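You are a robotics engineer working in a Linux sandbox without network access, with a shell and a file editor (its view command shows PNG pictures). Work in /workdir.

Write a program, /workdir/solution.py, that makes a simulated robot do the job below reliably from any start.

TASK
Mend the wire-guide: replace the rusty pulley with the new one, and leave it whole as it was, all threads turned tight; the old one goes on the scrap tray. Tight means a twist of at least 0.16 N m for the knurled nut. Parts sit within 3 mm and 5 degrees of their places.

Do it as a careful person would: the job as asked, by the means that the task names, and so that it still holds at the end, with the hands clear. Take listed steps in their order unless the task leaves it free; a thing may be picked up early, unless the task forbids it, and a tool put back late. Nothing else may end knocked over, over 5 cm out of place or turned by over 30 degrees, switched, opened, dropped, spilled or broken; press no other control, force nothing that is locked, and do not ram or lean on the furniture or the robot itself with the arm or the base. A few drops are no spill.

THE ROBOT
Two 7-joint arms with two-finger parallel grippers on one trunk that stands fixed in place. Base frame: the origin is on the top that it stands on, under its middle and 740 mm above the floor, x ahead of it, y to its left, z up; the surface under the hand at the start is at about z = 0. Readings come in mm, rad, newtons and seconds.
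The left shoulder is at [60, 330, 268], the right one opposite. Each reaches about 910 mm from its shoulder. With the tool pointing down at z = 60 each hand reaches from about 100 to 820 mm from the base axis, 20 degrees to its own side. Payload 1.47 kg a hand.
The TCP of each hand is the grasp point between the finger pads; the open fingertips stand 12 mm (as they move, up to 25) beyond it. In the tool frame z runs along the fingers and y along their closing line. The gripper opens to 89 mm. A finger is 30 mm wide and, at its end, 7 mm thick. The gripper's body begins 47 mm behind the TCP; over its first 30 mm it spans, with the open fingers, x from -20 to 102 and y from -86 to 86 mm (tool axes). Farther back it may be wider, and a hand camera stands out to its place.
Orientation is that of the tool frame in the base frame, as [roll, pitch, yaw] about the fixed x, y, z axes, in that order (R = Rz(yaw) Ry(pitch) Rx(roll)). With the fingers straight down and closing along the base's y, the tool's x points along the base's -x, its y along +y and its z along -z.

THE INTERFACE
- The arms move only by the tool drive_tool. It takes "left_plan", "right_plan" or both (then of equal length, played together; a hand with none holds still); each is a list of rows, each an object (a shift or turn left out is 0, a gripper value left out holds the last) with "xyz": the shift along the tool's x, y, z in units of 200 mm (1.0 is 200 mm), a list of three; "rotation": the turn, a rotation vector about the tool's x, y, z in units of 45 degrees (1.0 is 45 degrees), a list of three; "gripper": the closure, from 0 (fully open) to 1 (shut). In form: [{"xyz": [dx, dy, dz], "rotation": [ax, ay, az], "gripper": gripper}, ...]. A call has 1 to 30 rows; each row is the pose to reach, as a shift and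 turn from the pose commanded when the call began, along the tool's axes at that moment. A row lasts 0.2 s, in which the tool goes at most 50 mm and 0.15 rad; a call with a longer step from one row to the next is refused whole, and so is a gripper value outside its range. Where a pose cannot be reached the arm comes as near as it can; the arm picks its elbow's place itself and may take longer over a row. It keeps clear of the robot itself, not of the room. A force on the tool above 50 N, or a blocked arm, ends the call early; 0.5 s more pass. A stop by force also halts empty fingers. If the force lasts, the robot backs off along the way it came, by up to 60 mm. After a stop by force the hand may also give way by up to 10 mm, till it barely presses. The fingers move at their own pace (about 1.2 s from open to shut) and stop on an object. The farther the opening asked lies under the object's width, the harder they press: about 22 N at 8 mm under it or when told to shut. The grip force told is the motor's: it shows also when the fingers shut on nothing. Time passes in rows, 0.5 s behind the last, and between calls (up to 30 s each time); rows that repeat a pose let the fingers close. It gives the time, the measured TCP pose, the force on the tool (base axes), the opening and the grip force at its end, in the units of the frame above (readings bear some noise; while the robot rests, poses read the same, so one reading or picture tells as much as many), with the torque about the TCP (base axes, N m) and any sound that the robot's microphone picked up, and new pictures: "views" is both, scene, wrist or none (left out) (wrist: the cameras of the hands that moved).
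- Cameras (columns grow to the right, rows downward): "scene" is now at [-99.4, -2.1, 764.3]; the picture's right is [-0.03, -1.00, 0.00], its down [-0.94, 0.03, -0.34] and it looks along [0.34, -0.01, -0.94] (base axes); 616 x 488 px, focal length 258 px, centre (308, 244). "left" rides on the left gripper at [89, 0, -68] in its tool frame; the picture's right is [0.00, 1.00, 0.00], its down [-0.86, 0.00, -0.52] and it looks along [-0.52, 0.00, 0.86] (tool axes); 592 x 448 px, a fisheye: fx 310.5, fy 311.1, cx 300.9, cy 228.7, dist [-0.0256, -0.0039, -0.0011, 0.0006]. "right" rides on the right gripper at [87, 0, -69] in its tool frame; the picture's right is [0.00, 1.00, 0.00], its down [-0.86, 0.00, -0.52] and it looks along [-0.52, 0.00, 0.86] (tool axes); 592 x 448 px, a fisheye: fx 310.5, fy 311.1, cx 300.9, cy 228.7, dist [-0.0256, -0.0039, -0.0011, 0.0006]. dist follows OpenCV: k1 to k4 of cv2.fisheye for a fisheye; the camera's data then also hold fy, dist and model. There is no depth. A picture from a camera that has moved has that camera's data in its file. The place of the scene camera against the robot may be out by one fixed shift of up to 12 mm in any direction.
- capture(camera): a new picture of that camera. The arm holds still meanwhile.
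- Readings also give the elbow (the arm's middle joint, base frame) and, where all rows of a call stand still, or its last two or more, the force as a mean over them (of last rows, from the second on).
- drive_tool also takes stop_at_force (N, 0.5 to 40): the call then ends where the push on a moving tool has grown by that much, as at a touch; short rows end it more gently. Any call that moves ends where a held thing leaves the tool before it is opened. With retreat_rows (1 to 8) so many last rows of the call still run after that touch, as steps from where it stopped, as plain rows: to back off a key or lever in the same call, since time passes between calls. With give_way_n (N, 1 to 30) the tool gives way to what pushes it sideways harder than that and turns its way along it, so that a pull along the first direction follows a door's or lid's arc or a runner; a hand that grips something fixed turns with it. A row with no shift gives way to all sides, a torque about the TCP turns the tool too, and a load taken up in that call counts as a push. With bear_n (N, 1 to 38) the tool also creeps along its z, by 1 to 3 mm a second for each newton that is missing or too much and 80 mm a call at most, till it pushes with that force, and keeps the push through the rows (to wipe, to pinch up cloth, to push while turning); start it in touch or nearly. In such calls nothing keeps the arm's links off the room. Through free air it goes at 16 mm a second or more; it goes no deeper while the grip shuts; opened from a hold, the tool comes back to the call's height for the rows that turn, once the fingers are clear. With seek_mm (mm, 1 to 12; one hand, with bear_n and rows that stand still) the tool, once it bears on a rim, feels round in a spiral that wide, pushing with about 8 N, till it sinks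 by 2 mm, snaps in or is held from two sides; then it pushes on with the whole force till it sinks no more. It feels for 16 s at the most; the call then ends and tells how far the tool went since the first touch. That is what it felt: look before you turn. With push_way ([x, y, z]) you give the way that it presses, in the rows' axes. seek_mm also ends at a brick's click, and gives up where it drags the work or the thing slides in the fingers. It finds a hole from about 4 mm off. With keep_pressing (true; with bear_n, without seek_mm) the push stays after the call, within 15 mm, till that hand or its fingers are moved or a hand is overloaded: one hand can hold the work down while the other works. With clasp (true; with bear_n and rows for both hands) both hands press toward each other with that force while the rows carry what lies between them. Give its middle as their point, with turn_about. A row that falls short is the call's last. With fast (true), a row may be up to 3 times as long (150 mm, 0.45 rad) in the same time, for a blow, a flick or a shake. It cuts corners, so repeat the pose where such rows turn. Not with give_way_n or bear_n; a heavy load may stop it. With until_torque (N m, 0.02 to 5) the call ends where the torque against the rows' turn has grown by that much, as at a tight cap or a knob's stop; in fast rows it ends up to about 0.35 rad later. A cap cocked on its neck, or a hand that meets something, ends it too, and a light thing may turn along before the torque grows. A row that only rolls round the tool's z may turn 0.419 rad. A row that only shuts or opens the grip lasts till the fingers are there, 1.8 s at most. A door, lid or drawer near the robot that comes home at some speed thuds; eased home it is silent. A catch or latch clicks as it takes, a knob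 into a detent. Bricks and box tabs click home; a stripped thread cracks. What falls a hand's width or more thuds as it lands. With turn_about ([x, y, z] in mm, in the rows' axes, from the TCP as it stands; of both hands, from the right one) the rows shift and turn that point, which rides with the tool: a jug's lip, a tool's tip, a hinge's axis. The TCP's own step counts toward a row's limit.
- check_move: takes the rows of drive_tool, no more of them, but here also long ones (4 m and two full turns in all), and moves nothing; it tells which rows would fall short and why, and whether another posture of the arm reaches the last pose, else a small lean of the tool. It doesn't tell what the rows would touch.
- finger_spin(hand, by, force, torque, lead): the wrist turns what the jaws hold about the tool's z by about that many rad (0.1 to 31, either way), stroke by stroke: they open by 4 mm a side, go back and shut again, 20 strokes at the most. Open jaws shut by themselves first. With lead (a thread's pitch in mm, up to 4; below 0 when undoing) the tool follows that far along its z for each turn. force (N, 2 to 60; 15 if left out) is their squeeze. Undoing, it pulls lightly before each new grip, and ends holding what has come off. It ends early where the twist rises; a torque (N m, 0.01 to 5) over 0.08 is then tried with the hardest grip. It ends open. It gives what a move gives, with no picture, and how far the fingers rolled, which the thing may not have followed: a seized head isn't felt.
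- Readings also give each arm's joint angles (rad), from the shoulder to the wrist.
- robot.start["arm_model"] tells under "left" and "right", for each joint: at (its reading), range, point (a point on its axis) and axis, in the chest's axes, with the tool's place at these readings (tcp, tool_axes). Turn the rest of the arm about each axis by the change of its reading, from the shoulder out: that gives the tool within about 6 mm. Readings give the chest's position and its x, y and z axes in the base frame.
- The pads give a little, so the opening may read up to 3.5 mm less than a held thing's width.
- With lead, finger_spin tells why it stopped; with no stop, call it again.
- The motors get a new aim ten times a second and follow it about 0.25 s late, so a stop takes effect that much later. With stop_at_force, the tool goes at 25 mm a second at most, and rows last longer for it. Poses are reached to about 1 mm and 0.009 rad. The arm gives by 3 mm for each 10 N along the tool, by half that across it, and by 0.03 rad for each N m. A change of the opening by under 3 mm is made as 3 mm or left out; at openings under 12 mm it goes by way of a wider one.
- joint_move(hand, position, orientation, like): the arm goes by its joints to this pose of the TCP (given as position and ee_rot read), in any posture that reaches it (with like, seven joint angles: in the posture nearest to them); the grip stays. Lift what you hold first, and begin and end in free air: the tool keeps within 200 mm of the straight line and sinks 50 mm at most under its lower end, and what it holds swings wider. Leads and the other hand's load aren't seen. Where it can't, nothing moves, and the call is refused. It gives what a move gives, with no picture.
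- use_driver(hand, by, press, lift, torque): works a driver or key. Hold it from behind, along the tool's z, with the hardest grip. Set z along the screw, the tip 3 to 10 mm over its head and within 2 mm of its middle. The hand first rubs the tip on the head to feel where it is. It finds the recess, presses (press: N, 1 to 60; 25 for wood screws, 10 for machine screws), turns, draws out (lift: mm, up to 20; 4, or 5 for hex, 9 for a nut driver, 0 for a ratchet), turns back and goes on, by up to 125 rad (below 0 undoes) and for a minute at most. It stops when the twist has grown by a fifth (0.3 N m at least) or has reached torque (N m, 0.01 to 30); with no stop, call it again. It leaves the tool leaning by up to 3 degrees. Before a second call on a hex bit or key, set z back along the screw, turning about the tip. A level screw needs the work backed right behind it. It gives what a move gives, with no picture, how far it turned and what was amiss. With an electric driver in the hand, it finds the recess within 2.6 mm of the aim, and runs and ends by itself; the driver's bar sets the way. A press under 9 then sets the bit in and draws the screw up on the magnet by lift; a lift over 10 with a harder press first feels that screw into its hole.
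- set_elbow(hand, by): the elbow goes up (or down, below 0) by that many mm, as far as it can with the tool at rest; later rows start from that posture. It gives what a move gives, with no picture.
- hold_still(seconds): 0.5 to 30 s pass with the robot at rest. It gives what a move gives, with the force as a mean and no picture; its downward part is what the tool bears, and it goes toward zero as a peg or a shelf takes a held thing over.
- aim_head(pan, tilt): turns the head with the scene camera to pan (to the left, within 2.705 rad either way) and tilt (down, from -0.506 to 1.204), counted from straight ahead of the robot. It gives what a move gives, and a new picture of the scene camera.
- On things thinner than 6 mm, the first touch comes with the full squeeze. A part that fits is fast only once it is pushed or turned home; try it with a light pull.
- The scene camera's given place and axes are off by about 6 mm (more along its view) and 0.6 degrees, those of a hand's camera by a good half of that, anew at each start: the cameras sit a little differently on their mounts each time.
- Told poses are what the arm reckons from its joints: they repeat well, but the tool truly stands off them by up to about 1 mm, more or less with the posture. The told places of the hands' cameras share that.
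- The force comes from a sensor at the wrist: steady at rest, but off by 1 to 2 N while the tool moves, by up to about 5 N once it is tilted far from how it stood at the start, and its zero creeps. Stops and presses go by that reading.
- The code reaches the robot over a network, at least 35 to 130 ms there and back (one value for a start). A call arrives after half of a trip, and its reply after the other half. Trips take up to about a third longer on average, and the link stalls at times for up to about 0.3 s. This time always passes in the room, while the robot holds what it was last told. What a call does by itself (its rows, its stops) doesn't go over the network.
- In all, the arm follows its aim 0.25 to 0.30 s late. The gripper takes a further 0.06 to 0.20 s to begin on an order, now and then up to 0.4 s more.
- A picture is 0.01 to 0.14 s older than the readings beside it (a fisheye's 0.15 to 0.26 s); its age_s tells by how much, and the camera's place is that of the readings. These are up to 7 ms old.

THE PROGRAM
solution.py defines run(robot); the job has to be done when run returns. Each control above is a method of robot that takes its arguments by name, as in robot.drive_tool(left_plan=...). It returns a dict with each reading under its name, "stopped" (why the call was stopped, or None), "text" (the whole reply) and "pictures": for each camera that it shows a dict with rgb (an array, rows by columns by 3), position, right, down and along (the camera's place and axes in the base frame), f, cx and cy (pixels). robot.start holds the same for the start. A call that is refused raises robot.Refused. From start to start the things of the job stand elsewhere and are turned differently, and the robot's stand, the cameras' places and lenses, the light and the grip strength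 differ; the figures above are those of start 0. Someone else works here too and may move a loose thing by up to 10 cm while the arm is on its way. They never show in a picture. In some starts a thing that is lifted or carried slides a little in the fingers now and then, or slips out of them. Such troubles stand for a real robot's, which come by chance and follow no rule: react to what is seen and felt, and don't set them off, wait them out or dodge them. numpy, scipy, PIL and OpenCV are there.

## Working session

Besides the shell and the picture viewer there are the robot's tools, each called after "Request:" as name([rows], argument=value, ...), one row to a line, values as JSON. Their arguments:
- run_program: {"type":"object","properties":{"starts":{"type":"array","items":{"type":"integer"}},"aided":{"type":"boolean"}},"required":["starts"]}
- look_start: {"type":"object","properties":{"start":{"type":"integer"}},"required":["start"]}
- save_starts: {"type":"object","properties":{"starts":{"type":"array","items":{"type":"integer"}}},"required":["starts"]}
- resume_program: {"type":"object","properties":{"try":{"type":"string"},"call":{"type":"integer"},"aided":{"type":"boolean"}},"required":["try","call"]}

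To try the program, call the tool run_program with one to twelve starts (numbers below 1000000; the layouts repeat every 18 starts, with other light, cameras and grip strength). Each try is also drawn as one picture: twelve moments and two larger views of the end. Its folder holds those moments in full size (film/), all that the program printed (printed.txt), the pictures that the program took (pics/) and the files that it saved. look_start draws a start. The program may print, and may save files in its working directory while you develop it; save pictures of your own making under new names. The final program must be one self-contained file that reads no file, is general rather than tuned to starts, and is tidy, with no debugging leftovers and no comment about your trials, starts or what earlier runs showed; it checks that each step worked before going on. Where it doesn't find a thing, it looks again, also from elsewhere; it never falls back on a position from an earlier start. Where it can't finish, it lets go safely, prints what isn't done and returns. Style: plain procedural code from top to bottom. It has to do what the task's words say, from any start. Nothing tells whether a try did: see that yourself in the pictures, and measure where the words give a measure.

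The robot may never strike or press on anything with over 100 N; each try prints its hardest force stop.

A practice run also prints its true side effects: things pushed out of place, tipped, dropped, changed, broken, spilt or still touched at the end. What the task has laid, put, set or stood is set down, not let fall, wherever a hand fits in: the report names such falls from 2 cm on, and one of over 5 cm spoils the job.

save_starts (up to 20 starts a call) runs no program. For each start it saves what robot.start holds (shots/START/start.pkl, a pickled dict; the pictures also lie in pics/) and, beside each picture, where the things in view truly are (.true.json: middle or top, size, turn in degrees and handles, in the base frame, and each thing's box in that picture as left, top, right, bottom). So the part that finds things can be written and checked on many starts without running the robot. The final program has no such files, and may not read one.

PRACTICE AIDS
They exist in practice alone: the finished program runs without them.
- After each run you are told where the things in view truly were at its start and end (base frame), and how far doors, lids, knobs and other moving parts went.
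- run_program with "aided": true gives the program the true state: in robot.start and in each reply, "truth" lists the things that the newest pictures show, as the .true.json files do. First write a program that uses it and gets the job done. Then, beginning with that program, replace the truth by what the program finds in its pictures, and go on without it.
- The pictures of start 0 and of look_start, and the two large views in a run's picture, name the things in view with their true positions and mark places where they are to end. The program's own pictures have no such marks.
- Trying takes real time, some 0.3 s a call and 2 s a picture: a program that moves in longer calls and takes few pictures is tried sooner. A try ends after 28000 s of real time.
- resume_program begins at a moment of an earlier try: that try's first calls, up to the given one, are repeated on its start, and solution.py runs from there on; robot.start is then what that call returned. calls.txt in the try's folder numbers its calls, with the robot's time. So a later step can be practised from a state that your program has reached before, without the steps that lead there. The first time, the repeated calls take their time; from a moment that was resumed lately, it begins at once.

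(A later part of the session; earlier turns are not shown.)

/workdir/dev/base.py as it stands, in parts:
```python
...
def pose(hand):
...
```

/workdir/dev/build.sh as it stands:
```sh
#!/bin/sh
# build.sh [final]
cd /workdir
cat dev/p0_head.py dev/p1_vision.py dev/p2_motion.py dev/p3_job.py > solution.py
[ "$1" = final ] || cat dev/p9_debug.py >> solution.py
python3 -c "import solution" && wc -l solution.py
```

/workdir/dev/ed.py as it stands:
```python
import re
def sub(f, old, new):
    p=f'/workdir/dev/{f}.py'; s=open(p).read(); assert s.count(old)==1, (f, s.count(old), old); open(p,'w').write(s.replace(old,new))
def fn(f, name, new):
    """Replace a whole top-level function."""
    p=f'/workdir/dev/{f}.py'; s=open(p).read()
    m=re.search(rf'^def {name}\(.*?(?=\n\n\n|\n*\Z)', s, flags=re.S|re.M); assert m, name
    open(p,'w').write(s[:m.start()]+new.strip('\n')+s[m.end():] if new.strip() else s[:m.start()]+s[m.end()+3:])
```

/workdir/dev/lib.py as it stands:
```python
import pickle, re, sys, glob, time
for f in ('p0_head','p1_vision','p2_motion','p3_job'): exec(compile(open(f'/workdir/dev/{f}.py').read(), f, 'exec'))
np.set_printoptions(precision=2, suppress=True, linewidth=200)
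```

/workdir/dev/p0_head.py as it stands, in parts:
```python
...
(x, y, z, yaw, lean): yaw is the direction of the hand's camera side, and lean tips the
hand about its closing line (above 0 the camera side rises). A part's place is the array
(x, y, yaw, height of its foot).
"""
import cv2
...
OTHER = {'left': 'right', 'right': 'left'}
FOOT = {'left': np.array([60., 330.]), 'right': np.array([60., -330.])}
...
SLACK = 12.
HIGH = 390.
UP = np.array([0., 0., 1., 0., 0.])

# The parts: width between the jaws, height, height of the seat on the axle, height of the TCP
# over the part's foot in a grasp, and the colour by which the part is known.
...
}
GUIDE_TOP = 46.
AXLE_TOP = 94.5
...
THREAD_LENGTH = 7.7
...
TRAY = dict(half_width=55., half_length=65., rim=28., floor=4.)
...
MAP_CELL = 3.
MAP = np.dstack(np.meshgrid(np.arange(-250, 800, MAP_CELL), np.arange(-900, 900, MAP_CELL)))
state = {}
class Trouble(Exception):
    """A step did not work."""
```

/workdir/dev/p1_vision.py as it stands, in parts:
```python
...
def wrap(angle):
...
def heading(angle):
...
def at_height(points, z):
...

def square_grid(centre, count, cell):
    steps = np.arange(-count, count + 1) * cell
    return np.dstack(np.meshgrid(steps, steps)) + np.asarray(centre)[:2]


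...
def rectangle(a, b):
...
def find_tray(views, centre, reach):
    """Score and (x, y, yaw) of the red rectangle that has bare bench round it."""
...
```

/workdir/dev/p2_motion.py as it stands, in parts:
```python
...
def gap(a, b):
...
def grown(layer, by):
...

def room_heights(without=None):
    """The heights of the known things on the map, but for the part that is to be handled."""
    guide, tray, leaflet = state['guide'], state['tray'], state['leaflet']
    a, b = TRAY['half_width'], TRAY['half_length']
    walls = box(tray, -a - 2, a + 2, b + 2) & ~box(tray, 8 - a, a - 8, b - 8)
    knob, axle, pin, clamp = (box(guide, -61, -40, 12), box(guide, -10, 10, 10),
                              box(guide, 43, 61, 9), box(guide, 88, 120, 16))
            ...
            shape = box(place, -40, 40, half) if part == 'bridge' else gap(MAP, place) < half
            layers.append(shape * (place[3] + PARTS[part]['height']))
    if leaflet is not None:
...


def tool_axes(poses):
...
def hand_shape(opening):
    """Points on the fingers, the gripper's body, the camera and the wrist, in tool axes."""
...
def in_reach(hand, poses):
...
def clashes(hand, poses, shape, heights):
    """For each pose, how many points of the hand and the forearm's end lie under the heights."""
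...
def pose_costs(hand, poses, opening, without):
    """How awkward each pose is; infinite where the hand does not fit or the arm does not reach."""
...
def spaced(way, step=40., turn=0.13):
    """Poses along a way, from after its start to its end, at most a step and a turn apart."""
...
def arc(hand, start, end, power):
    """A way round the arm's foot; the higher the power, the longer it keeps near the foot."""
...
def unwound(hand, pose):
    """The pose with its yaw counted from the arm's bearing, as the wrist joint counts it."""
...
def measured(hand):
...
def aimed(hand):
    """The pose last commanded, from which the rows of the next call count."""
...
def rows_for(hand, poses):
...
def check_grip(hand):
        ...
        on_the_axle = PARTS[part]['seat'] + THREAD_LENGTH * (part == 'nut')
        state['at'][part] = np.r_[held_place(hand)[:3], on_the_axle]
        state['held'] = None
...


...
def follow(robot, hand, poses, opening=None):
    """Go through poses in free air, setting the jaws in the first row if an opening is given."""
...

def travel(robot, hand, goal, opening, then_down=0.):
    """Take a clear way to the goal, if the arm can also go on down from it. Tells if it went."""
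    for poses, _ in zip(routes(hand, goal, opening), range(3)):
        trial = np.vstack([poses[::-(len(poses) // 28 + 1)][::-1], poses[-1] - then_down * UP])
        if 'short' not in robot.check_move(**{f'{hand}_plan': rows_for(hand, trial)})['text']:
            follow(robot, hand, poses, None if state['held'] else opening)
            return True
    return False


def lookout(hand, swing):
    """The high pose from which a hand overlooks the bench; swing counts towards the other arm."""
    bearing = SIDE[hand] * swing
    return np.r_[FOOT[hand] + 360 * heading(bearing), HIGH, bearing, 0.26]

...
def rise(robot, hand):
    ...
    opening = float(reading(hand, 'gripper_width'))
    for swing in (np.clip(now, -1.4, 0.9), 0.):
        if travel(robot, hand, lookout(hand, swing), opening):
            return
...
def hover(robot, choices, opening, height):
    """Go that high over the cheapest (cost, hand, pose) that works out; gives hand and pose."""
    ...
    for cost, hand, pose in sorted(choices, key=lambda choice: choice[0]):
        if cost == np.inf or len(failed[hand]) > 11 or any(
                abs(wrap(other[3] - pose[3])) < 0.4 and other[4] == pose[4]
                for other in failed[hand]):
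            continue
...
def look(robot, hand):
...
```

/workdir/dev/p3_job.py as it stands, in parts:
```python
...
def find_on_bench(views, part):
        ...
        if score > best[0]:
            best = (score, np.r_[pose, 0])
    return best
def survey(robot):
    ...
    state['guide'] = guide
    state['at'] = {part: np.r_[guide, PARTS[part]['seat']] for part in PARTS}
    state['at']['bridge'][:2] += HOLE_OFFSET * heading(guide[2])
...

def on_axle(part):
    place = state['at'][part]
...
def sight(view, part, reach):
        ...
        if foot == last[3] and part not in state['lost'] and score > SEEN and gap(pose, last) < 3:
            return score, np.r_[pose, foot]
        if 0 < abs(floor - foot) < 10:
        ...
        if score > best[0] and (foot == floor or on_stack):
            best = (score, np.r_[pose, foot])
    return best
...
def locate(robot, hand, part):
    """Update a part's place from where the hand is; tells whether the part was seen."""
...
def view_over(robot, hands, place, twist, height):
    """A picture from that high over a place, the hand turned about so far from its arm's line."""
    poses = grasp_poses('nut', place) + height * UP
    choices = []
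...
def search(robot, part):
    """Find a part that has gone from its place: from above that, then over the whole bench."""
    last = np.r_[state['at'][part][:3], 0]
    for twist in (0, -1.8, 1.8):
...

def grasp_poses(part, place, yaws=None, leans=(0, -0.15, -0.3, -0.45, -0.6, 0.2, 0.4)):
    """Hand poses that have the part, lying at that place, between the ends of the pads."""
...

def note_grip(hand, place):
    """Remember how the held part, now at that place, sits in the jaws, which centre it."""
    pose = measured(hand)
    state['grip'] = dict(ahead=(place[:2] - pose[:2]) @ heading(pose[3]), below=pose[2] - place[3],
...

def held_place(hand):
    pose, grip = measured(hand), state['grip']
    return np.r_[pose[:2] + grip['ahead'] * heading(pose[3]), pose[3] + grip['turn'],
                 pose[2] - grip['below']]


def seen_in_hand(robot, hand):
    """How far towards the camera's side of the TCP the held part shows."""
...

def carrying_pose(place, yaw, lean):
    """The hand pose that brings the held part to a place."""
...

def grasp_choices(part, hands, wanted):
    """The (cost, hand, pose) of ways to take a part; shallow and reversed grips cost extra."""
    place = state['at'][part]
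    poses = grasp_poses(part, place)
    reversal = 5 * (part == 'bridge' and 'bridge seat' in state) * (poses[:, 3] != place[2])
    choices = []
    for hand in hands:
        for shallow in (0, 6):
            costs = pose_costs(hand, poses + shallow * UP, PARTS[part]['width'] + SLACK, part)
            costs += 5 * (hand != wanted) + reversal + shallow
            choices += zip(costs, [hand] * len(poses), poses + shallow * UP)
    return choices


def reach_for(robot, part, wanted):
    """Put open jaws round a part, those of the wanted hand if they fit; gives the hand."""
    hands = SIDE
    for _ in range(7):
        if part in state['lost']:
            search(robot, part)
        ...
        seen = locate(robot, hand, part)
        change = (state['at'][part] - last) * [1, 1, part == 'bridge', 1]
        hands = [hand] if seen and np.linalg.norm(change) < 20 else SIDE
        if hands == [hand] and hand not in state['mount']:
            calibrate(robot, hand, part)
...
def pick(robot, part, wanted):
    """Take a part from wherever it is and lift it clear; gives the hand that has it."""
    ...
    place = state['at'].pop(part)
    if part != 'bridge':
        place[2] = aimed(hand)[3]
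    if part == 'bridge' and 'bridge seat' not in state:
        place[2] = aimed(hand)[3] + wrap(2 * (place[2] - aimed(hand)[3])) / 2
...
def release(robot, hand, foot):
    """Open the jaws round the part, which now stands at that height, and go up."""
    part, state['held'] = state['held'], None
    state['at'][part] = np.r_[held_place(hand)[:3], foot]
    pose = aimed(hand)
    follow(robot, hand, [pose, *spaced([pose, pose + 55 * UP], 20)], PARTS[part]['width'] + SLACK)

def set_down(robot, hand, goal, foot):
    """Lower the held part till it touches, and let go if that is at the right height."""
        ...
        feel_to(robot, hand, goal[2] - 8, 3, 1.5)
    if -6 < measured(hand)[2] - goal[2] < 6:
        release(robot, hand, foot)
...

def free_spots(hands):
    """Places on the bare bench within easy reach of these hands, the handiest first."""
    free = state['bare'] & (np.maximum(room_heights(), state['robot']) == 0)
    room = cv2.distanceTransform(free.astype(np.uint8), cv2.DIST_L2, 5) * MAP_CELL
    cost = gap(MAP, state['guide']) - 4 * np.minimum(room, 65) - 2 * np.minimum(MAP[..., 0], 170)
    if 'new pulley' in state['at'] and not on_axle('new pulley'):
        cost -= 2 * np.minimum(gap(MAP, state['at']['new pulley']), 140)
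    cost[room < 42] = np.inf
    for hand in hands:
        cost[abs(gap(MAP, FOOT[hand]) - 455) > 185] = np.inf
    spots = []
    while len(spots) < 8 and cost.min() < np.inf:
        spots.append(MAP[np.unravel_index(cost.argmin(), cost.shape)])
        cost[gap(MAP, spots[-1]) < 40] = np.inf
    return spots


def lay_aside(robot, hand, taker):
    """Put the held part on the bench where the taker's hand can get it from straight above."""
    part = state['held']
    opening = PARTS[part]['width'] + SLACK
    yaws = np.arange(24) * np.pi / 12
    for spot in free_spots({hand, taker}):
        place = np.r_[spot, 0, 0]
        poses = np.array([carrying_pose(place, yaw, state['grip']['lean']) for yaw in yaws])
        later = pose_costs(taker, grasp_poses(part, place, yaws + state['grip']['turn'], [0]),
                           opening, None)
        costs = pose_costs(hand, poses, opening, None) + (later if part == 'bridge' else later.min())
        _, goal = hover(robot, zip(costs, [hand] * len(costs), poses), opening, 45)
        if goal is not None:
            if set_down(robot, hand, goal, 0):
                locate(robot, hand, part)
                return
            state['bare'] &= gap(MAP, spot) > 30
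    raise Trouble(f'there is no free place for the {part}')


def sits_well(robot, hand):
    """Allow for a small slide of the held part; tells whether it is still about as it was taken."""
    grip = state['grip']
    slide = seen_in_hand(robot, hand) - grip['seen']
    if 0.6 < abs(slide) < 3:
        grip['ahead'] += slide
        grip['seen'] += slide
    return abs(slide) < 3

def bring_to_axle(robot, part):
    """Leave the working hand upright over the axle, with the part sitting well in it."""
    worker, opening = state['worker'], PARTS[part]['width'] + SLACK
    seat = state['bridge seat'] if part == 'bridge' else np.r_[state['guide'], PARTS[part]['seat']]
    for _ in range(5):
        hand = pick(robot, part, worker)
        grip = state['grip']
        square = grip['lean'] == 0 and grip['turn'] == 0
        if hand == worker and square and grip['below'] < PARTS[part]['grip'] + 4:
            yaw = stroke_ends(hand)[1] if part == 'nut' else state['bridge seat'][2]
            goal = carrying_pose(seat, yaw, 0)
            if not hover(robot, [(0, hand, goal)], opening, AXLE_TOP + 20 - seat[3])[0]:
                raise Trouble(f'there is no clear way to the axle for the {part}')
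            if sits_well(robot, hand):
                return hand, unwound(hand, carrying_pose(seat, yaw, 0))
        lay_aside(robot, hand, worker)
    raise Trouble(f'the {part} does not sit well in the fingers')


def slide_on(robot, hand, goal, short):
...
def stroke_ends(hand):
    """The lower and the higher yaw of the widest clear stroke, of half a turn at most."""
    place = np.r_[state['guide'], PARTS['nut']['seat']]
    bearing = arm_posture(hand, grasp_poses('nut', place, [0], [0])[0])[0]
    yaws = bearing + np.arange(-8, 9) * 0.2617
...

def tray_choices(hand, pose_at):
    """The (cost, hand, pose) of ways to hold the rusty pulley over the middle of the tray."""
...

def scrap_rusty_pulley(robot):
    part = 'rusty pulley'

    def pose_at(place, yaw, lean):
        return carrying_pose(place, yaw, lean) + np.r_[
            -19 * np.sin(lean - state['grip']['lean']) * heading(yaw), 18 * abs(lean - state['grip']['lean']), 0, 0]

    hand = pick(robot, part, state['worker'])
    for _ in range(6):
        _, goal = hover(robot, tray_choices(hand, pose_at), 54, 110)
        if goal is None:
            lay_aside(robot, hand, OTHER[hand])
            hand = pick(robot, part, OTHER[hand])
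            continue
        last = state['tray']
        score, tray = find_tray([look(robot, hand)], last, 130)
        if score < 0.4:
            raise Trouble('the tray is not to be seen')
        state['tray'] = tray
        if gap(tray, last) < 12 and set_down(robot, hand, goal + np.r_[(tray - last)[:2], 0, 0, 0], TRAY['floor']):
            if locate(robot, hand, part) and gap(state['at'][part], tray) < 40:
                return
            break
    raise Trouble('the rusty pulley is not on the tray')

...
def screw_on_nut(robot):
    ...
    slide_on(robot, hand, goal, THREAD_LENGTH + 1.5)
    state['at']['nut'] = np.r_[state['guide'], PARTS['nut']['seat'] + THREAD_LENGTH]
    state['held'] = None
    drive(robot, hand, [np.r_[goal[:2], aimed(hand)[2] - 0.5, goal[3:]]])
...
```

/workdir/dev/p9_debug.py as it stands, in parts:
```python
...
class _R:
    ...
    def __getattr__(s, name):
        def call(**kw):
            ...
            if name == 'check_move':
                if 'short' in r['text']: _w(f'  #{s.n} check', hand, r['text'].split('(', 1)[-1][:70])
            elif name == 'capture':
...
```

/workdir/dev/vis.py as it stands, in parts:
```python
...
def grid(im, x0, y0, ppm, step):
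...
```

View /tmp/m.png

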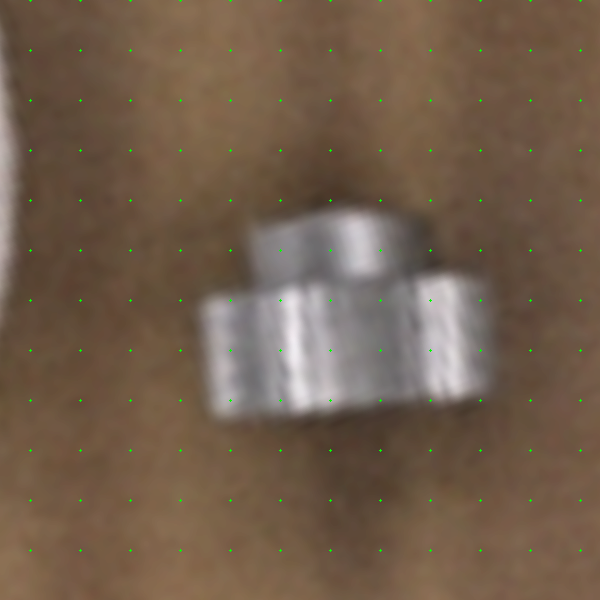

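```bash
cd /workdir; mkdir -p dev/old015; cp dev/p?_*.py dev/old015/
cat > /tmp/e.py <<'E'
import sys; sys.path.insert(0,'/workdir/dev')
from ed import *
sub('p0_head', """A part's place is the array
(x, y, yaw, height of its foot).""", """A part's place is the array
(x, y, yaw, foot, tilt): x and y are those of its middle, foot is the height of its lowest
point, and tilt is how far its top leans towards the yaw.""")
s=open('/workdir/dev/p0_head.py').read()
a=s.index('# The parts:'); b=s.index('GUIDE_TOP')
s=s[:a]+'''# The parts. Width: between the jaws. Height, middle and grip: of the top, of the gripped middle
# and of the TCP, over the part's foot. Seat: the foot's height on the axle. Profile: (radius,
# height) from the foot up. Tilts: those in which the part can come to rest when it topples.
PULLEY = dict(width=42., height=14., middle=7., grip=26., seat=58., tilts=[np.pi / 2],
              profile=[(6.7, 0), (6.7, 2.5), (21, 2.5), (21, 11.5), (6.7, 11.5), (6.7, 14)])
PARTS = {
    'nut': dict(width=27.6, height=19., middle=13., grip=28., seat=82., colour='steel',
                profile=[(9, 0), (9, 7), (13.8, 7), (13.8, 19)], tilts=[0.95, np.pi / 2, np.pi]),
    'bridge': dict(width=22., height=10., middle=5., grip=27., seat=72., colour='orange',
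                   profile=[(38, 0), (38, 10)], tilts=[]),
    'rusty pulley': dict(PULLEY, colour='rust'),
    'new pulley': dict(PULLEY, colour='blue'),
}
'''+s[b:]
s=s.replace("UP = np.array", "LEAN_RANGE = (-0.6, 1.2)\nYAWS = np.arange(24) * np.pi / 12\nUP = np.array")
open('/workdir/dev/p0_head.py','w').write(s)

sub('p1_vision', '''def square_grid(''', '''def middle_height(part, tilt):
    """How high a part's middle is over its lowest point."""
    size = PARTS[part]
    return np.max([(size['middle'] - height) * np.cos(tilt) + radius * abs(np.sin(tilt))
                   for radius, height in size['profile']], 0)


def square_grid(''')

sub('p2_motion', "layers.append(shape * (place[3] + PARTS[part]['height']))", "layers.append(shape * top_of(part, place))")
sub('p2_motion', "def room_heights(", '''def top_of(part, place):
    return place[3] + middle_height(part, place[4]) + middle_height(part, np.pi - place[4])


def room_heights(''')
fn('p2_motion','routes','''
def corner_pairs(start, goal, detours):
    """Where a way may turn from rising to crossing and from that to sinking, the nearest first."""
    if detours:
        most = np.array([170, 170, 250, 1, 0.4])
        shifts = np.random.default_rng(0).uniform(most * (UP - 1), most, (250, 2, 5))
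        corners = [start, goal] + shifts * np.linspace(0.3, 1, 250)[:, None, None]
        corners[..., 2] = np.minimum(corners[..., 2], HIGH)
        return corners
    lowest = max(start[2], goal[2])
    return [[np.r_[pose[:2], z, pose[3:]] for pose in (start, goal)]
            for z in np.r_[lowest, np.arange(lowest + 15, HIGH + 15, 15)]]


def routes(hand, goal, opening, detours):
    """Clear ways to a pose: up, across and down; with detours, up and down at a slant."""
    start, goal = aimed(hand), unwound(hand, goal)
    heights = grown(np.maximum(room_heights(), state['clutter']), 9) + 10
    heights = np.maximum(heights, state['robot'])
    shape, step = hand_shape(opening), 40.
    if state['held']:
        load = rectangle(38 if state['held'] == 'bridge' else 21, 21)[::12, :2]
        shape, step = np.vstack([shape, at_height(load, 30)]), 20.

    def is_clear(way):
        if not in_reach(hand, way[8:]).all():
            return False
        counts = clashes(hand, way, shape, heights)
        return counts[-1] == 0 and counts.max() == counts[0]

    for first, last in corner_pairs(start, goal, detours):
        if is_clear(np.linspace(start, first, 30)) and is_clear(np.linspace(goal, last, 30)):
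            for way in (np.linspace(first, last, 121), arc(hand, first, last, 1),
                        arc(hand, first, last, 5)):
                if is_clear(way):
                    legs = ([start, first], way, [last, goal])
                    yield np.vstack([spaced(leg, step) for leg in legs])
''')
fn('p2_motion','travel','''
def travel(robot, hand, goal, opening, then_down=0.):
    """Take a clear way to the goal, if the arm can also go on down from it. Tells if it went."""
    for detours, tries in ((False, 3), (True, 15)):
        for _, poses in zip(range(tries), routes(hand, goal, opening, detours)):
            trial = np.vstack([poses[::-(len(poses) // 28 + 1)][::-1], poses[-1] - then_down * UP])
            verdict = robot.check_move(**{f'{hand}_plan': rows_for(hand, trial)})['text']
            if 'no clear posture' in verdict:
                return False
            if 'short' not in verdict:
                follow(robot, hand, poses, None if state['held'] else opening)
                return True
    return False
''')
sub('p2_motion', "for swing in (np.clip(now, -1.4, 0.9), 0.):", "for swing in (np.clip(now, -1.4, 0.9), 0.5, 0., -0.7):")
sub('p2_motion', '''        if cost == np.inf or len(failed[hand]) > 11 or any(
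                abs(wrap(other[3] - pose[3])) < 0.4 and other[4] == pose[4]
                for other in failed[hand]):''', '''        if cost == np.inf or len(failed[hand]) > 20 or any(
                gap(other, pose) < 30 and abs(wrap(other[3] - pose[3])) < 0.4
                and other[4] == pose[4] for other in failed[hand]):''')
E
python3 /tmp/e.py; grep -h "check" runs/01[35]*/calls.txt | head -3 | cut -c1-300; python3 - <<'E'
import pickle,re,collections
out=pickle.load(open('/workdir/runs/016_start1/keep.pkl','rb'))
print(collections.Counter(re.sub(r'[-\d.]+','N',o[-1].split('rad')[-1]) for o in out))
E
```

```text
31 55.9 s check_move
35 59.7 s check_move
39 65.1 s check_move
Counter({'; no clear posture reaches the last pose from here)': 150})
```

```bash
cd /workdir; cat > /tmp/e.py <<'E'
import sys; sys.path.insert(0,'/workdir/dev')
from ed import *
sub('p9_debug', "r['text'].split('(', 1)[-1][:70])", "r['text'].split('(', 1)[-1][:45], '..', r['text'].split('rad')[-1][:30])")
sub('p3_job', "best = (score, np.r_[pose, 0])", "best = (score, np.r_[pose, 0, 0])")
sub('p3_job', "np.r_[guide, PARTS[part]['seat']] for part in PARTS}", "axle_place(part) for part in PARTS}")
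sub('p3_job', "def on_axle(part):", '''def axle_place(part):
    return np.r_[state['guide'], PARTS[part]['seat'], 0]


def on_axle(part):''')
sub('p3_job', "return score, np.r_[pose, foot]", "return score, np.r_[pose, foot, 0]")
sub('p3_job', "best = (score, np.r_[pose, foot])", "best = (score, np.r_[pose, foot, 0])")
sub('p3_job', "last = np.r_[state['at'][part][:3], 0]", "last = np.r_[state['at'][part][:3], 0, 0]")
sub('p2_motion', "np.r_[held_place(hand)[:3], on_the_axle]", "np.r_[held_place(hand)[:3], on_the_axle, 0]")
fn('p3_job','grasp_poses','''
def grasp_poses(part, place, yaws=None, leans=(0, -0.15, -0.3, -0.45, -0.6, 0.2, 0.4, 0.6)):
    """Hand poses that have the part, lying at that place, between the ends of the pads."""
    if yaws is None:
        yaws = place[2] + (YAWS[::12] if has_direction(part, place) else YAWS)
    yaw, lean = [grid.ravel() for grid in np.meshgrid(yaws, np.array(leans, float))]
    raised = max(middle_height(part, place[4]) - PARTS[part]['middle'], 0)
    z = place[3] + raised + PARTS[part]['grip'] * np.cos(lean) + 14 * abs(np.sin(lean))
    return np.c_[place[:2] - (8 * np.tan(lean) * heading(yaw)).T, z, yaw, lean]
''')
sub('p3_job', "def grasp_poses(", '''def has_direction(part, place):
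    return part == 'bridge' or abs(np.sin(place[4])) > 0.5


def grasp_poses(''')
fn('p3_job','note_grip','''
def level_lean(poses, place):
    """The lean at which a part, taken at that place in these poses, would be upright."""
    return wrap(poses[..., 4] + place[4] * np.sign(np.cos(poses[..., 3] - place[2])))


def note_grip(hand, part, place):
    """Remember how the part, now at that place, sits in the jaws, which centre it."""
    pose = measured(hand)
    middle = np.r_[place[:2], place[3] + middle_height(part, place[4])]
    state['held'] = part
    state['grip'] = dict(middle=(middle - pose[:3]) @ tool_axes(pose) * [1, 0, 1],
                         turn=np.pi * (part == 'bridge' and np.cos(place[2] - pose[3]) < 0),
                         level=round(level_lean(aimed(hand), place) / 0.05) * 0.05)
''')
fn('p3_job','held_place','''
def held_place(hand):
    pose, grip = measured(hand), state['grip']
    x, y, z = pose[:3] + tool_axes(pose) @ grip['middle']
    tilt = (grip['level'] - pose[4]) * np.cos(grip['turn'])
    return np.array([x, y, pose[3] + grip['turn'], z - middle_height(state['held'], tilt), tilt])
''')
fn('p3_job','carrying_pose','''
def carrying_poses(place, yaws, leans):
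    """Hand poses that put the held part's middle over a place and its lowest point on it."""
    grip = state['grip']
    yaw, lean = [grid.ravel() for grid in np.meshgrid(yaws, leans)]
    z = place[3] + middle_height(state['held'], grip['level'] - lean)
    poses = np.c_[np.tile(place[:2], (len(z), 1)), z, yaw, lean]
    poses[:, :3] -= tool_axes(poses) @ grip['middle']
    poses[:, 2] = np.maximum(poses[:, 2], place[3] + 25.2 * np.cos(lean) + 14 * abs(np.sin(lean)))
    return poses
''')
fn('p3_job','grasp_choices','''
def grasp_choices(part, hands, wanted):
    """The (cost, hand, pose) of ways to take a part.

    It costs extra if the grip is shallow, reversed, or such that the part can't be set upright.
    """
    place = state['at'][part]
    poses = grasp_poses(part, place)
    level = level_lean(poses, place)
    extra = (5 * (part == 'bridge' and 'bridge seat' in state) * (poses[:, 3] != place[2])
             + 20 * abs(level - np.clip(level, *LEAN_RANGE)))
    choices = []
    for hand in hands:
        for shallow in (0, 5):
            costs = pose_costs(hand, poses + shallow * UP, PARTS[part]['width'] + SLACK, part)
            costs += 5 * (hand != wanted) + extra + shallow * (1 + 8 * abs(poses[:, 4]))
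            choices += zip(costs, [hand] * len(poses), poses + shallow * UP)
    return choices
''')
sub('p3_job', "change = (state['at'][part] - last) * [1, 1, part == 'bridge', 1]", "change = (state['at'][part] - last) * [1, 1, has_direction(part, last), 1, 10]")
sub('p3_job', "if hands == [hand] and hand not in state['mount']:", "if hands == [hand] and hand not in state['mount'] and state['at'][part][4] == 0:")
sub('p3_job', '''    if part != 'bridge':
        place[2] = aimed(hand)[3]
''','')
sub('p3_job', '''    note_grip(hand, place)
    state['held'] = part
''','''    note_grip(hand, part, place)
''')
sub('p3_job', '''    part, state['held'] = state['held'], None
    state['at'][part] = np.r_[held_place(hand)[:3], foot]
    pose = aimed(hand)
''','''    part, pose = state['held'], aimed(hand)
    state['at'][part] = np.r_[held_place(hand)[:3], foot, 0]
    state['held'] = None
''')
sub('p3_job', "if -6 < measured(hand)[2] - goal[2] < 6:", "if -6 < measured(hand)[2] - goal[2] < 15:")
fn('p3_job','free_spots','''
def free_spots(hands):
    """The (cost, x and y) of places on the bare bench within reach of these hands."""
    free = state['bare'] & (np.maximum(room_heights(), state['robot']) == 0)
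    room = cv2.distanceTransform(free.astype(np.uint8), cv2.DIST_L2, 5) * MAP_CELL
    cost = gap(MAP, state['guide']) - 4 * np.minimum(room, 65) - 2 * np.minimum(MAP[..., 0], 170)
    if 'new pulley' in state['at'] and not on_axle('new pulley'):
        cost -= 2 * np.minimum(gap(MAP, state['at']['new pulley']), 140)
    cost[room < 42] = np.inf
    for hand in hands:
        cost[abs(gap(MAP, FOOT[hand]) - 450) > 195] = np.inf
    spots = []
    while len(spots) < 80 and cost.min() < np.inf:
        spots.append((cost.min() / 15, MAP[np.unravel_index(cost.argmin(), cost.shape)]))
        cost[gap(MAP, spots[-1][1]) < 40] = np.inf
    return spots


def resting_poses(hand, places):
    """Costs and poses for setting the held part down at the places; a tilt costs extra."""
    level = state['grip']['level']
    leans = np.clip(level, *LEAN_RANGE) + np.array([0, -0.15, -0.3, -0.45, 0.15, 0.3])
    leans = np.unique(np.clip(leans, *LEAN_RANGE))
    poses = np.vstack([carrying_poses(place, place[2] + YAWS, leans) for place in places])
    costs = pose_costs(hand, poses, PARTS[state['held']]['width'] + SLACK, None)
    return costs + 30 * abs(poses[:, 4] - level), poses
''')
fn('p3_job','lay_aside','''
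def lay_aside(robot, hand, taker):
    """Put the held part on the bench, as upright as can be, where the taker's hand gets at it."""
    part = state['held']
    opening = PARTS[part]['width'] + SLACK
    for _ in range(3):
        spots = free_spots({hand, taker})
        if not spots:
            break
        places = [np.r_[spot, 0, 0, 0] for _, spot in spots]
        costs, poses = resting_poses(hand, places)
        grasps = [grasp_poses(part, place, YAWS + state['grip']['turn'], [0]) for place in places]
        later = pose_costs(taker, np.vstack(grasps), opening, None).reshape(len(spots), 1, -1)
        if part != 'bridge' and abs(state['grip']['level']) < 1.6:
            later = later.min(-1, keepdims=True)
        later += np.reshape([cost for cost, _ in spots], (-1, 1, 1))
        costs = (costs.reshape(len(spots), -1, len(YAWS)) + later).ravel()
        _, goal = hover(robot, zip(costs, [hand] * len(costs), poses), opening, 45)
        if goal is None:
            break
        if set_down(robot, hand, goal, 0):
            locate(robot, hand, part)
            return
        state['bare'] &= gap(MAP, goal) > 30
    raise Trouble(f'there is no free place for the {part}')
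''')
sub('p3_job', "        grip['ahead'] += slide\n", "        grip['middle'][0] += slide\n")
fn('p3_job','bring_to_axle','''
def bring_to_axle(robot, part):
    """Leave the working hand upright over the axle, with the part sitting well in it."""
    worker, size = state['worker'], PARTS[part]
    seat = state['bridge seat'] if part == 'bridge' else axle_place(part)
    for _ in range(8):
        hand = pick(robot, part, worker)
        grip = state['grip']
        deep = grip['middle'][2] < size['grip'] - size['middle'] + 3.5
        if hand == worker and deep and grip['level'] == 0 and grip['turn'] == 0:
            yaw = stroke_ends(hand)[1] if part == 'nut' else state['bridge seat'][2]
            choice = (0, hand, carrying_poses(seat, yaw, 0)[0])
            if not hover(robot, [choice], size['width'] + SLACK, AXLE_TOP + 20 - seat[3])[0]:
                raise Trouble(f'there is no clear way to the axle for the {part}')
            if sits_well(robot, hand):
                return hand, unwound(hand, carrying_poses(seat, yaw, 0)[0])
        lay_aside(robot, hand, worker)
    raise Trouble(f'the {part} does not sit well in the fingers')
''')
sub('p3_job', "    place = np.r_[state['guide'], PARTS['nut']['seat']]\n", "    place = axle_place('nut')\n")
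fn('p3_job','tray_choices','')
fn('p3_job','scrap_rusty_pulley','''
def scrap_rusty_pulley(robot):
    part = 'rusty pulley'
    hand = pick(robot, part, state['worker'])
    for _ in range(6):
        last = state['tray']
        costs, poses = resting_poses(hand, [np.r_[last, TRAY['floor']]])
        choices = zip(costs, [hand] * len(costs), poses)
        _, goal = hover(robot, choices, PARTS[part]['width'] + SLACK, 110)
        if goal is None:
            lay_aside(robot, hand, OTHER[hand])
            hand = pick(robot, part, OTHER[hand])
            continue
        score, tray = find_tray([look(robot, hand)], last, 130)
        if score < 0.4:
            raise Trouble('the tray is not to be seen')
        state['tray'] = tray
        goal[:2] += (tray - last)[:2]
        if gap(tray, last) < 12 and set_down(robot, hand, goal, TRAY['floor']):
            if locate(robot, hand, part) and gap(state['at'][part], tray) < 40:
                return
            break
    raise Trouble('the rusty pulley is not on the tray')
''')
sub('p3_job', "    state['at']['nut'] = np.r_[state['guide'], PARTS['nut']['seat'] + THREAD_LENGTH]\n", "    state['at']['nut'] = axle_place('nut') + [0, 0, 0, THREAD_LENGTH, 0]\n")
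E
python3 /tmp/e.py; grep -n "carrying_pose(\|'ahead'\|'below'\|'lean'" dev/p[0-3]*.py; dev/build.sh
```

```text
1333 solution.py
```

Request:
run_program(starts=[3,4,5,7,8,9,10,11,13,16,17], aided=true)

```text
start 3: the program ran to its end; ended at 482 s after 282 calls; force stops 0; side effects: none; picture: runs/017_start3/film.png
truly, at the start (base frame, mm): new pulley middle [59.0, 136.0, 7.0], turned -135.0 degrees; pulley bridge middle [170.0, 144.0, 77.0], turned -90.0 degrees; knurled nut middle [170.0, 170.0, 92.0], turned -90.0 degrees; rusty pulley middle [170.0, 170.0, 65.0], turned -90.0 degrees; scrap tray middle [301.0, -88.0, 14.0], turned -49.0 degrees; leaflet middle [376.0, 244.0, 133.0], turned -88.0 degrees; guide wheel carton middle [545.0, 600.0, 25.0], turned -82.0 degrees
truly, at the end (base frame, mm): new pulley middle [170.0, 170.0, 65.0], turned -90.0 degrees; pulley bridge middle [170.0, 144.0, 77.0], turned -90.0 degrees; knurled nut middle [170.0, 170.0, 92.0], turned 85.0 degrees; rusty pulley middle [306.0, -88.0, 11.0], turned 176.0 degrees; scrap tray middle [301.0, -88.0, 14.0], turned -49.0 degrees; leaflet middle [376.0, 244.0, 133.0], turned -88.0 degrees
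The wire-guide is mended; the nut was turned to 0.25 N m.
calls 282 t 482.2 cpu 16 elbow 438.0 fmax 18

start 4: the program ran to its end; ended at 376 s after 237 calls; force stops 0; side effects: none; picture: runs/017_start4/film.png
truly, at the start (base frame, mm): pulley spacer middle [170.0, -30.0, 52.0], turned -90.0 degrees; new pulley middle [91.0, 210.0, 7.0], turned -124.0 degrees; pulley bridge middle [170.0, -56.0, 77.0], turned -90.0 degrees; knurled nut middle [170.0, -30.0, 92.0], turned -90.0 degrees; rusty pulley middle [170.0, -30.0, 65.0], turned -90.0 degrees; scrap tray middle [268.0, -331.0, 14.0], turned 11.0 degrees; leaflet middle [418.0, 15.0, 133.0], turned -94.0 degrees; clamp strap middle [420.0, -470.0, 6.0], turned -93.0 degrees; leaflet middle [751.0, -430.0, 133.0], turned 90.0 degrees
truly, at the end (base frame, mm): new pulley middle [170.0, -30.0, 65.0], turned -123.0 degrees; pulley bridge middle [285.0, -34.0, 5.0], turned -103.0 degrees; knurled nut middle [212.0, 85.0, 10.0], turned 0.0 degrees; rusty pulley middle [269.0, -330.0, 11.0], turned -160.0 degrees; scrap tray middle [268.0, -331.0, 14.0], turned 11.0 degrees; leaflet middle [418.0, 15.0, 133.0], turned -94.0 degrees
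Could not put the bridge back: the fingers missed the bridge
Could not put the bridge back: no hand can get at the bridge
Could not put the bridge back: no hand can get at the bridge
Could not put the bridge back: no hand can get at the bridge
Could not put the bridge back: no hand can get at the bridge
Not done: put the bridge back; screw the nut on tight
calls 237 t 375.9 cpu 24 elbow 473.2 fmax 3

start 5: the program ran to its end; ended at 250 s after 146 calls; force stops 0; side effects: none; picture: runs/017_start5/film.png
truly, at the start (base frame, mm): new pulley middle [261.0, 227.0, 7.0], turned 148.0 degrees; pulley bridge middle [170.0, 44.0, 77.0], turned -90.0 degrees; knurled nut middle [170.0, 70.0, 92.0], turned -90.0 degrees; rusty pulley middle [170.0, 70.0, 65.0], turned -90.0 degrees; scrap tray middle [193.0, -172.0, 14.0], turned 36.0 degrees; leaflet middle [441.0, 74.0, 133.0], turned -97.0 degrees; guide wheel carton middle [545.0, 500.0, 25.0], turned -82.0 degrees; clamp strap middle [420.0, -370.0, 6.0], turned -93.0 degrees
truly, at the end (base frame, mm): new pulley middle [261.0, 227.0, 7.0], turned 148.0 degrees; pulley bridge middle [335.0, 3.0, 12.0], turned -97.0 degrees; knurled nut middle [276.0, 40.0, 14.0], turned 50.0 degrees; rusty pulley middle [170.0, 70.0, 65.0], turned -90.0 degrees; scrap tray middle [193.0, -172.0, 14.0], turned 36.0 degrees; leaflet middle [443.0, 74.0, 133.0], turned -97.0 degrees
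Could not take the nut off: the nut slipped out of the fingers
Could not take the bridge off: the bridge slipped out of the fingers
Could not take the bridge off: no hand can get at the bridge
Could not take the bridge off: no hand can get at the bridge
Could not take the bridge off: no hand can get at the bridge
Could not take the bridge off: no hand can get at the bridge
Not done: take the bridge off; put the rusty pulley on the tray; put the new pulley on; put the bridge back; screw the nut on tight
calls 146 t 249.6 cpu 18 elbow 511.9 fmax 4

start 7: the program ran to its end; ended at 430 s after 269 calls; force stops 0; side effects: none; picture: runs/017_start7/film.png
truly, at the start (base frame, mm): new pulley middle [135.0, 166.0, 7.0], turned 85.0 degrees; pulley bridge middle [170.0, 44.0, 77.0], turned -90.0 degrees; knurled nut middle [170.0, 70.0, 92.0], turned -90.0 degrees; rusty pulley middle [170.0, 70.0, 65.0], turned -90.0 degrees; scrap tray middle [75.0, -155.0, 14.0], turned -110.0 degrees; leaflet middle [431.0, 184.0, 133.0], turned -98.0 degrees; guide wheel carton middle [545.0, 500.0, 25.0], turned -82.0 degrees
truly, at the end (base frame, mm): new pulley middle [170.0, 70.0, 65.0], turned 104.0 degrees; pulley bridge middle [170.0, 44.0, 77.0], turned -90.0 degrees; knurled nut middle [170.0, 70.0, 92.0], turned 89.0 degrees; rusty pulley middle [76.0, -154.0, 11.0], turned -92.0 degrees; scrap tray middle [75.0, -155.0, 14.0], turned -110.0 degrees; leaflet middle [431.0, 184.0, 133.0], turned -98.0 degrees
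The wire-guide is mended; the nut was turned to 0.35 N m.
calls 269 t 429.9 cpu 15 elbow 498.2 fmax 6

start 8: the program ran to its end; ended at 463 s after 293 calls; force stops 0; side effects: none; picture: runs/017_start8/film.png
truly, at the start (base frame, mm): pulley spacer middle [170.0, 170.0, 52.0], turned -90.0 degrees; new pulley middle [274.0, 150.0, 7.0], turned 87.0 degrees; pulley bridge middle [170.0, 144.0, 77.0], turned -90.0 degrees; knurled nut middle [170.0, 170.0, 92.0], turned -90.0 degrees; rusty pulley middle [170.0, 170.0, 65.0], turned -90.0 degrees; scrap tray middle [164.0, -157.0, 14.0], turned 7.0 degrees; leaflet middle [474.0, 164.0, 133.0], turned -80.0 degrees; guide wheel carton middle [545.0, 600.0, 25.0], turned -82.0 degrees; clamp strap middle [420.0, -270.0, 6.0], turned -93.0 degrees
truly, at the end (base frame, mm): new pulley middle [170.0, 170.0, 65.0], turned 116.0 degrees; pulley bridge middle [170.0, 144.0, 77.0], turned -90.0 degrees; knurled nut middle [170.0, 170.0, 92.0], turned 93.0 degrees; rusty pulley middle [165.0, -157.0, 11.0], turned -114.0 degrees; scrap tray middle [164.0, -157.0, 14.0], turned 7.0 degrees; leaflet middle [474.0, 164.0, 133.0], turned -80.0 degrees
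Could not screw the nut on tight: the fingers missed the nut
The wire-guide is mended; the nut was turned to 0.25 N m.
calls 293 t 462.8 cpu 16 elbow 389.1 fmax 4

start 9: the program ran to its end; ended at 529 s after 313 calls; force stops 0; side effects: none; picture: runs/017_start9/film.png
truly, at the start (base frame, mm): new pulley middle [99.0, 128.0, 7.0], turned 11.0 degrees; pulley bridge middle [170.0, 144.0, 77.0], turned -90.0 degrees; knurled nut middle [170.0, 170.0, 92.0], turned -90.0 degrees; rusty pulley middle [170.0, 170.0, 65.0], turned -90.0 degrees; scrap tray middle [136.0, -108.0, 14.0], turned 32.0 degrees; leaflet middle [458.0, 64.0, 133.0], turned -93.0 degrees; guide wheel carton middle [545.0, 600.0, 25.0], turned -82.0 degrees; clamp strap middle [420.0, -270.0, 6.0], turned -93.0 degrees
truly, at the end (base frame, mm): new pulley middle [170.0, 170.0, 65.0], turned -76.0 degrees; pulley bridge middle [170.0, 144.0, 77.0], turned -90.0 degrees; knurled nut middle [170.0, 170.0, 92.0], turned 79.0 degrees; rusty pulley middle [132.0, -108.0, 11.0], turned -128.0 degrees; scrap tray middle [135.0, -108.0, 14.0], turned 32.0 degrees; leaflet middle [458.0, 64.0, 133.0], turned -93.0 degrees
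Could not take the nut off: the nut slipped out of the fingers
Could not put the rusty pulley on the tray: the rusty pulley slipped out of the fingers
The wire-guide is mended; the nut was turned to 0.24 N m.
calls 313 t 529.1 cpu 17 elbow 448.2 fmax 5

start 10: the program ran to its end; ended at 889 s after 681 calls; force stops 0; side effects: none; picture: runs/017_start10/film.png
truly, at the start (base frame, mm): new pulley middle [240.0, 132.0, 7.0], turned 145.0 degrees; pulley bridge middle [170.0, 44.0, 77.0], turned -90.0 degrees; knurled nut middle [170.0, 70.0, 92.0], turned -90.0 degrees; rusty pulley middle [170.0, 70.0, 65.0], turned -90.0 degrees; scrap tray middle [296.0, -255.0, 14.0], turned 92.0 degrees; leaflet middle [455.0, 57.0, 133.0], turned -91.0 degrees; clamp strap middle [420.0, -370.0, 6.0], turned -93.0 degrees
truly, at the end (base frame, mm): new pulley middle [240.0, 132.0, 7.0], turned 145.0 degrees; pulley bridge middle [280.0, -82.0, 5.0], turned -105.0 degrees; knurled nut middle [280.0, -6.0, 10.0], turned -14.0 degrees; rusty pulley middle [170.0, 70.0, 65.0], turned -90.0 degrees; scrap tray middle [296.0, -255.0, 14.0], turned 92.0 degrees; leaflet middle [455.0, 57.0, 133.0], turned -91.0 degrees
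Could not measure the axle: the right camera did not get views of the nut that agree
Could not take the nut off: no hand can get at the nut
Could not take the nut off: no hand can get at the nut
Could not put the rusty pulley on the tray: the rusty pulley is not seen in one place twice
Could not put the rusty pulley on the tray: the rusty pulley is not seen in one place twice
Could not put the rusty pulley on the tray: the rusty pulley is not seen in one place twice
Could not put the rusty pulley on the tray: the rusty pulley is not seen in one place twice
Could not put the rusty pulley on the tray: the rusty pulley is not seen in one place twice
Not done: put the rusty pulley on the tray; put the new pulley on; put the bridge back; screw the nut on tight
calls 681 t 888.5 cpu 53 elbow 507.0 fmax 5

start 11: the program ran to its end; ended at 428 s after 279 calls; force stops 0; side effects: none; picture: runs/017_start11/film.png
truly, at the start (base frame, mm): new pulley middle [121.0, 221.0, 7.0], turned 171.0 degrees; pulley bridge middle [170.0, 44.0, 77.0], turned -90.0 degrees; knurled nut middle [170.0, 70.0, 92.0], turned -90.0 degrees; rusty pulley middle [170.0, 70.0, 65.0], turned -90.0 degrees; scrap tray middle [282.0, -186.0, 14.0], turned 130.0 degrees; leaflet middle [414.0, 153.0, 133.0], turned -103.0 degrees; guide wheel carton middle [545.0, 500.0, 25.0], turned -82.0 degrees; clamp strap middle [420.0, -370.0, 6.0], turned -93.0 degrees
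truly, at the end (base frame, mm): 
Could not put the new pulley on: the fingers missed the new pulley
Could not put the new pulley on: the new pulley slipped out of the fingers
Could not put the new pulley on: the new pulley slipped out of the fingers
Could not put the new pulley on: the new pulley slipped out of the fingers
Could not put the new pulley on: the new pulley slipped out of the fingers
Not done: put the new pulley on; put the bridge back; screw the nut on tight
calls 279 t 427.6 cpu 19 elbow 446.8 fmax 5

start 13: the program ran to its end; ended at 731 s after 744 calls; force stops 0; side effects: none; picture: runs/017_start13/film.png
truly, at the start (base frame, mm): pulley spacer middle [170.0, 170.0, 52.0], turned -90.0 degrees; new pulley middle [199.0, 379.0, 7.0], turned 108.0 degrees; pulley bridge middle [170.0, 144.0, 77.0], turned -90.0 degrees; knurled nut middle [170.0, 170.0, 92.0], turned -90.0 degrees; rusty pulley middle [170.0, 170.0, 65.0], turned -90.0 degrees; scrap tray middle [145.0, -88.0, 14.0], turned -64.0 degrees; leaflet middle [499.0, 110.0, 133.0], turned -88.0 degrees; guide wheel carton middle [545.0, 600.0, 25.0], turned -82.0 degrees; clamp strap middle [420.0, -270.0, 6.0], turned -93.0 degrees
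truly, at the end (base frame, mm): new pulley middle [170.0, 170.0, 65.0], turned -107.0 degrees; pulley bridge middle [170.0, 144.0, 77.0], turned -90.0 degrees; knurled nut middle [291.0, 166.0, 14.0], turned -129.0 degrees; rusty pulley middle [145.0, -86.0, 11.0], turned -95.0 degrees; scrap tray middle [145.0, -88.0, 14.0], turned -64.0 degrees; leaflet middle [499.0, 110.0, 133.0], turned -88.0 degrees
Could not put the rusty pulley on the tray: the rusty pulley slipped out of the fingers
Could not put the new pulley on: the new pulley slipped out of the fingers
Could not screw the nut on tight: the nut slipped out of the fingers
Could not screw the nut on tight: the nut slipped out of the fingers
Could not screw the nut on tight: the nut slipped out of the fingers
Could not screw the nut on tight: the nut is not to be seen
Could not screw the nut on tight: no hand can get at the nut
Not done: screw the nut on tight
calls 744 t 731.2 cpu 33 elbow 385.9 fmax 3

start 16: the program ran to its end; ended at 547 s after 348 calls; force stops 0; side effects: none; picture: runs/017_start16/film.png
truly, at the start (base frame, mm): new pulley middle [-3.0, 221.0, 7.0], turned 5.0 degrees; pulley bridge middle [170.0, 44.0, 77.0], turned -90.0 degrees; knurled nut middle [170.0, 70.0, 92.0], turned -90.0 degrees; rusty pulley middle [170.0, 70.0, 65.0], turned -90.0 degrees; scrap tray middle [151.0, -183.0, 14.0], turned -46.0 degrees; leaflet middle [490.0, -14.0, 133.0], turned -88.0 degrees; guide wheel carton middle [545.0, 500.0, 25.0], turned -82.0 degrees
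truly, at the end (base frame, mm): pulley spacer middle [170.0, 70.0, 52.0], turned -90.0 degrees; new pulley middle [170.0, 70.0, 65.0], turned 75.0 degrees; pulley bridge middle [170.0, 44.0, 77.0], turned -90.0 degrees; knurled nut middle [170.0, 70.0, 92.0], turned 80.0 degrees; rusty pulley middle [151.0, -179.0, 11.0], turned -136.0 degrees; scrap tray middle [151.0, -183.0, 14.0], turned -46.0 degrees; leaflet middle [490.0, -14.0, 133.0], turned -88.0 degrees
Could not put the bridge back: the bridge does not go down on its seat
The wire-guide is mended; the nut was turned to 0.25 N m.
calls 348 t 547.1 cpu 19 elbow 482.9 fmax 6

start 17: the program ran to its end; ended at 552 s after 332 calls; force stops 0; side effects: none; picture: runs/017_start17/film.png
truly, at the start (base frame, mm): new pulley middle [90.0, 210.0, 7.0], turned 129.0 degrees; pulley bridge middle [170.0, -56.0, 77.0], turned -90.0 degrees; knurled nut middle [170.0, -30.0, 92.0], turned -90.0 degrees; rusty pulley middle [170.0, -30.0, 65.0], turned -90.0 degrees; scrap tray middle [223.0, -367.0, 14.0], turned -27.0 degrees; leaflet middle [394.0, -31.0, 133.0], turned -75.0 degrees; clamp strap middle [420.0, -470.0, 6.0], turned -93.0 degrees
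truly, at the end (base frame, mm): pulley spacer middle [170.0, -30.0, 52.0], turned -87.0 degrees; new pulley middle [170.0, -30.0, 65.0], turned -119.0 degrees; pulley bridge middle [170.0, -56.0, 77.0], turned -89.0 degrees; knurled nut middle [170.0, -30.0, 92.0], turned 85.0 degrees; rusty pulley middle [224.0, -369.0, 11.0], turned -175.0 degrees; scrap tray middle [223.0, -367.0, 14.0], turned -27.0 degrees; leaflet middle [394.0, -31.0, 133.0], turned -75.0 degrees
Could not put the new pulley on: the fingers missed the new pulley
Could not screw the nut on tight: the nut slipped out of the fingers
The wire-guide is mended; the nut was turned to 0.27 N m.
calls 332 t 551.6 cpu 18 elbow 494.8 fmax 7
```

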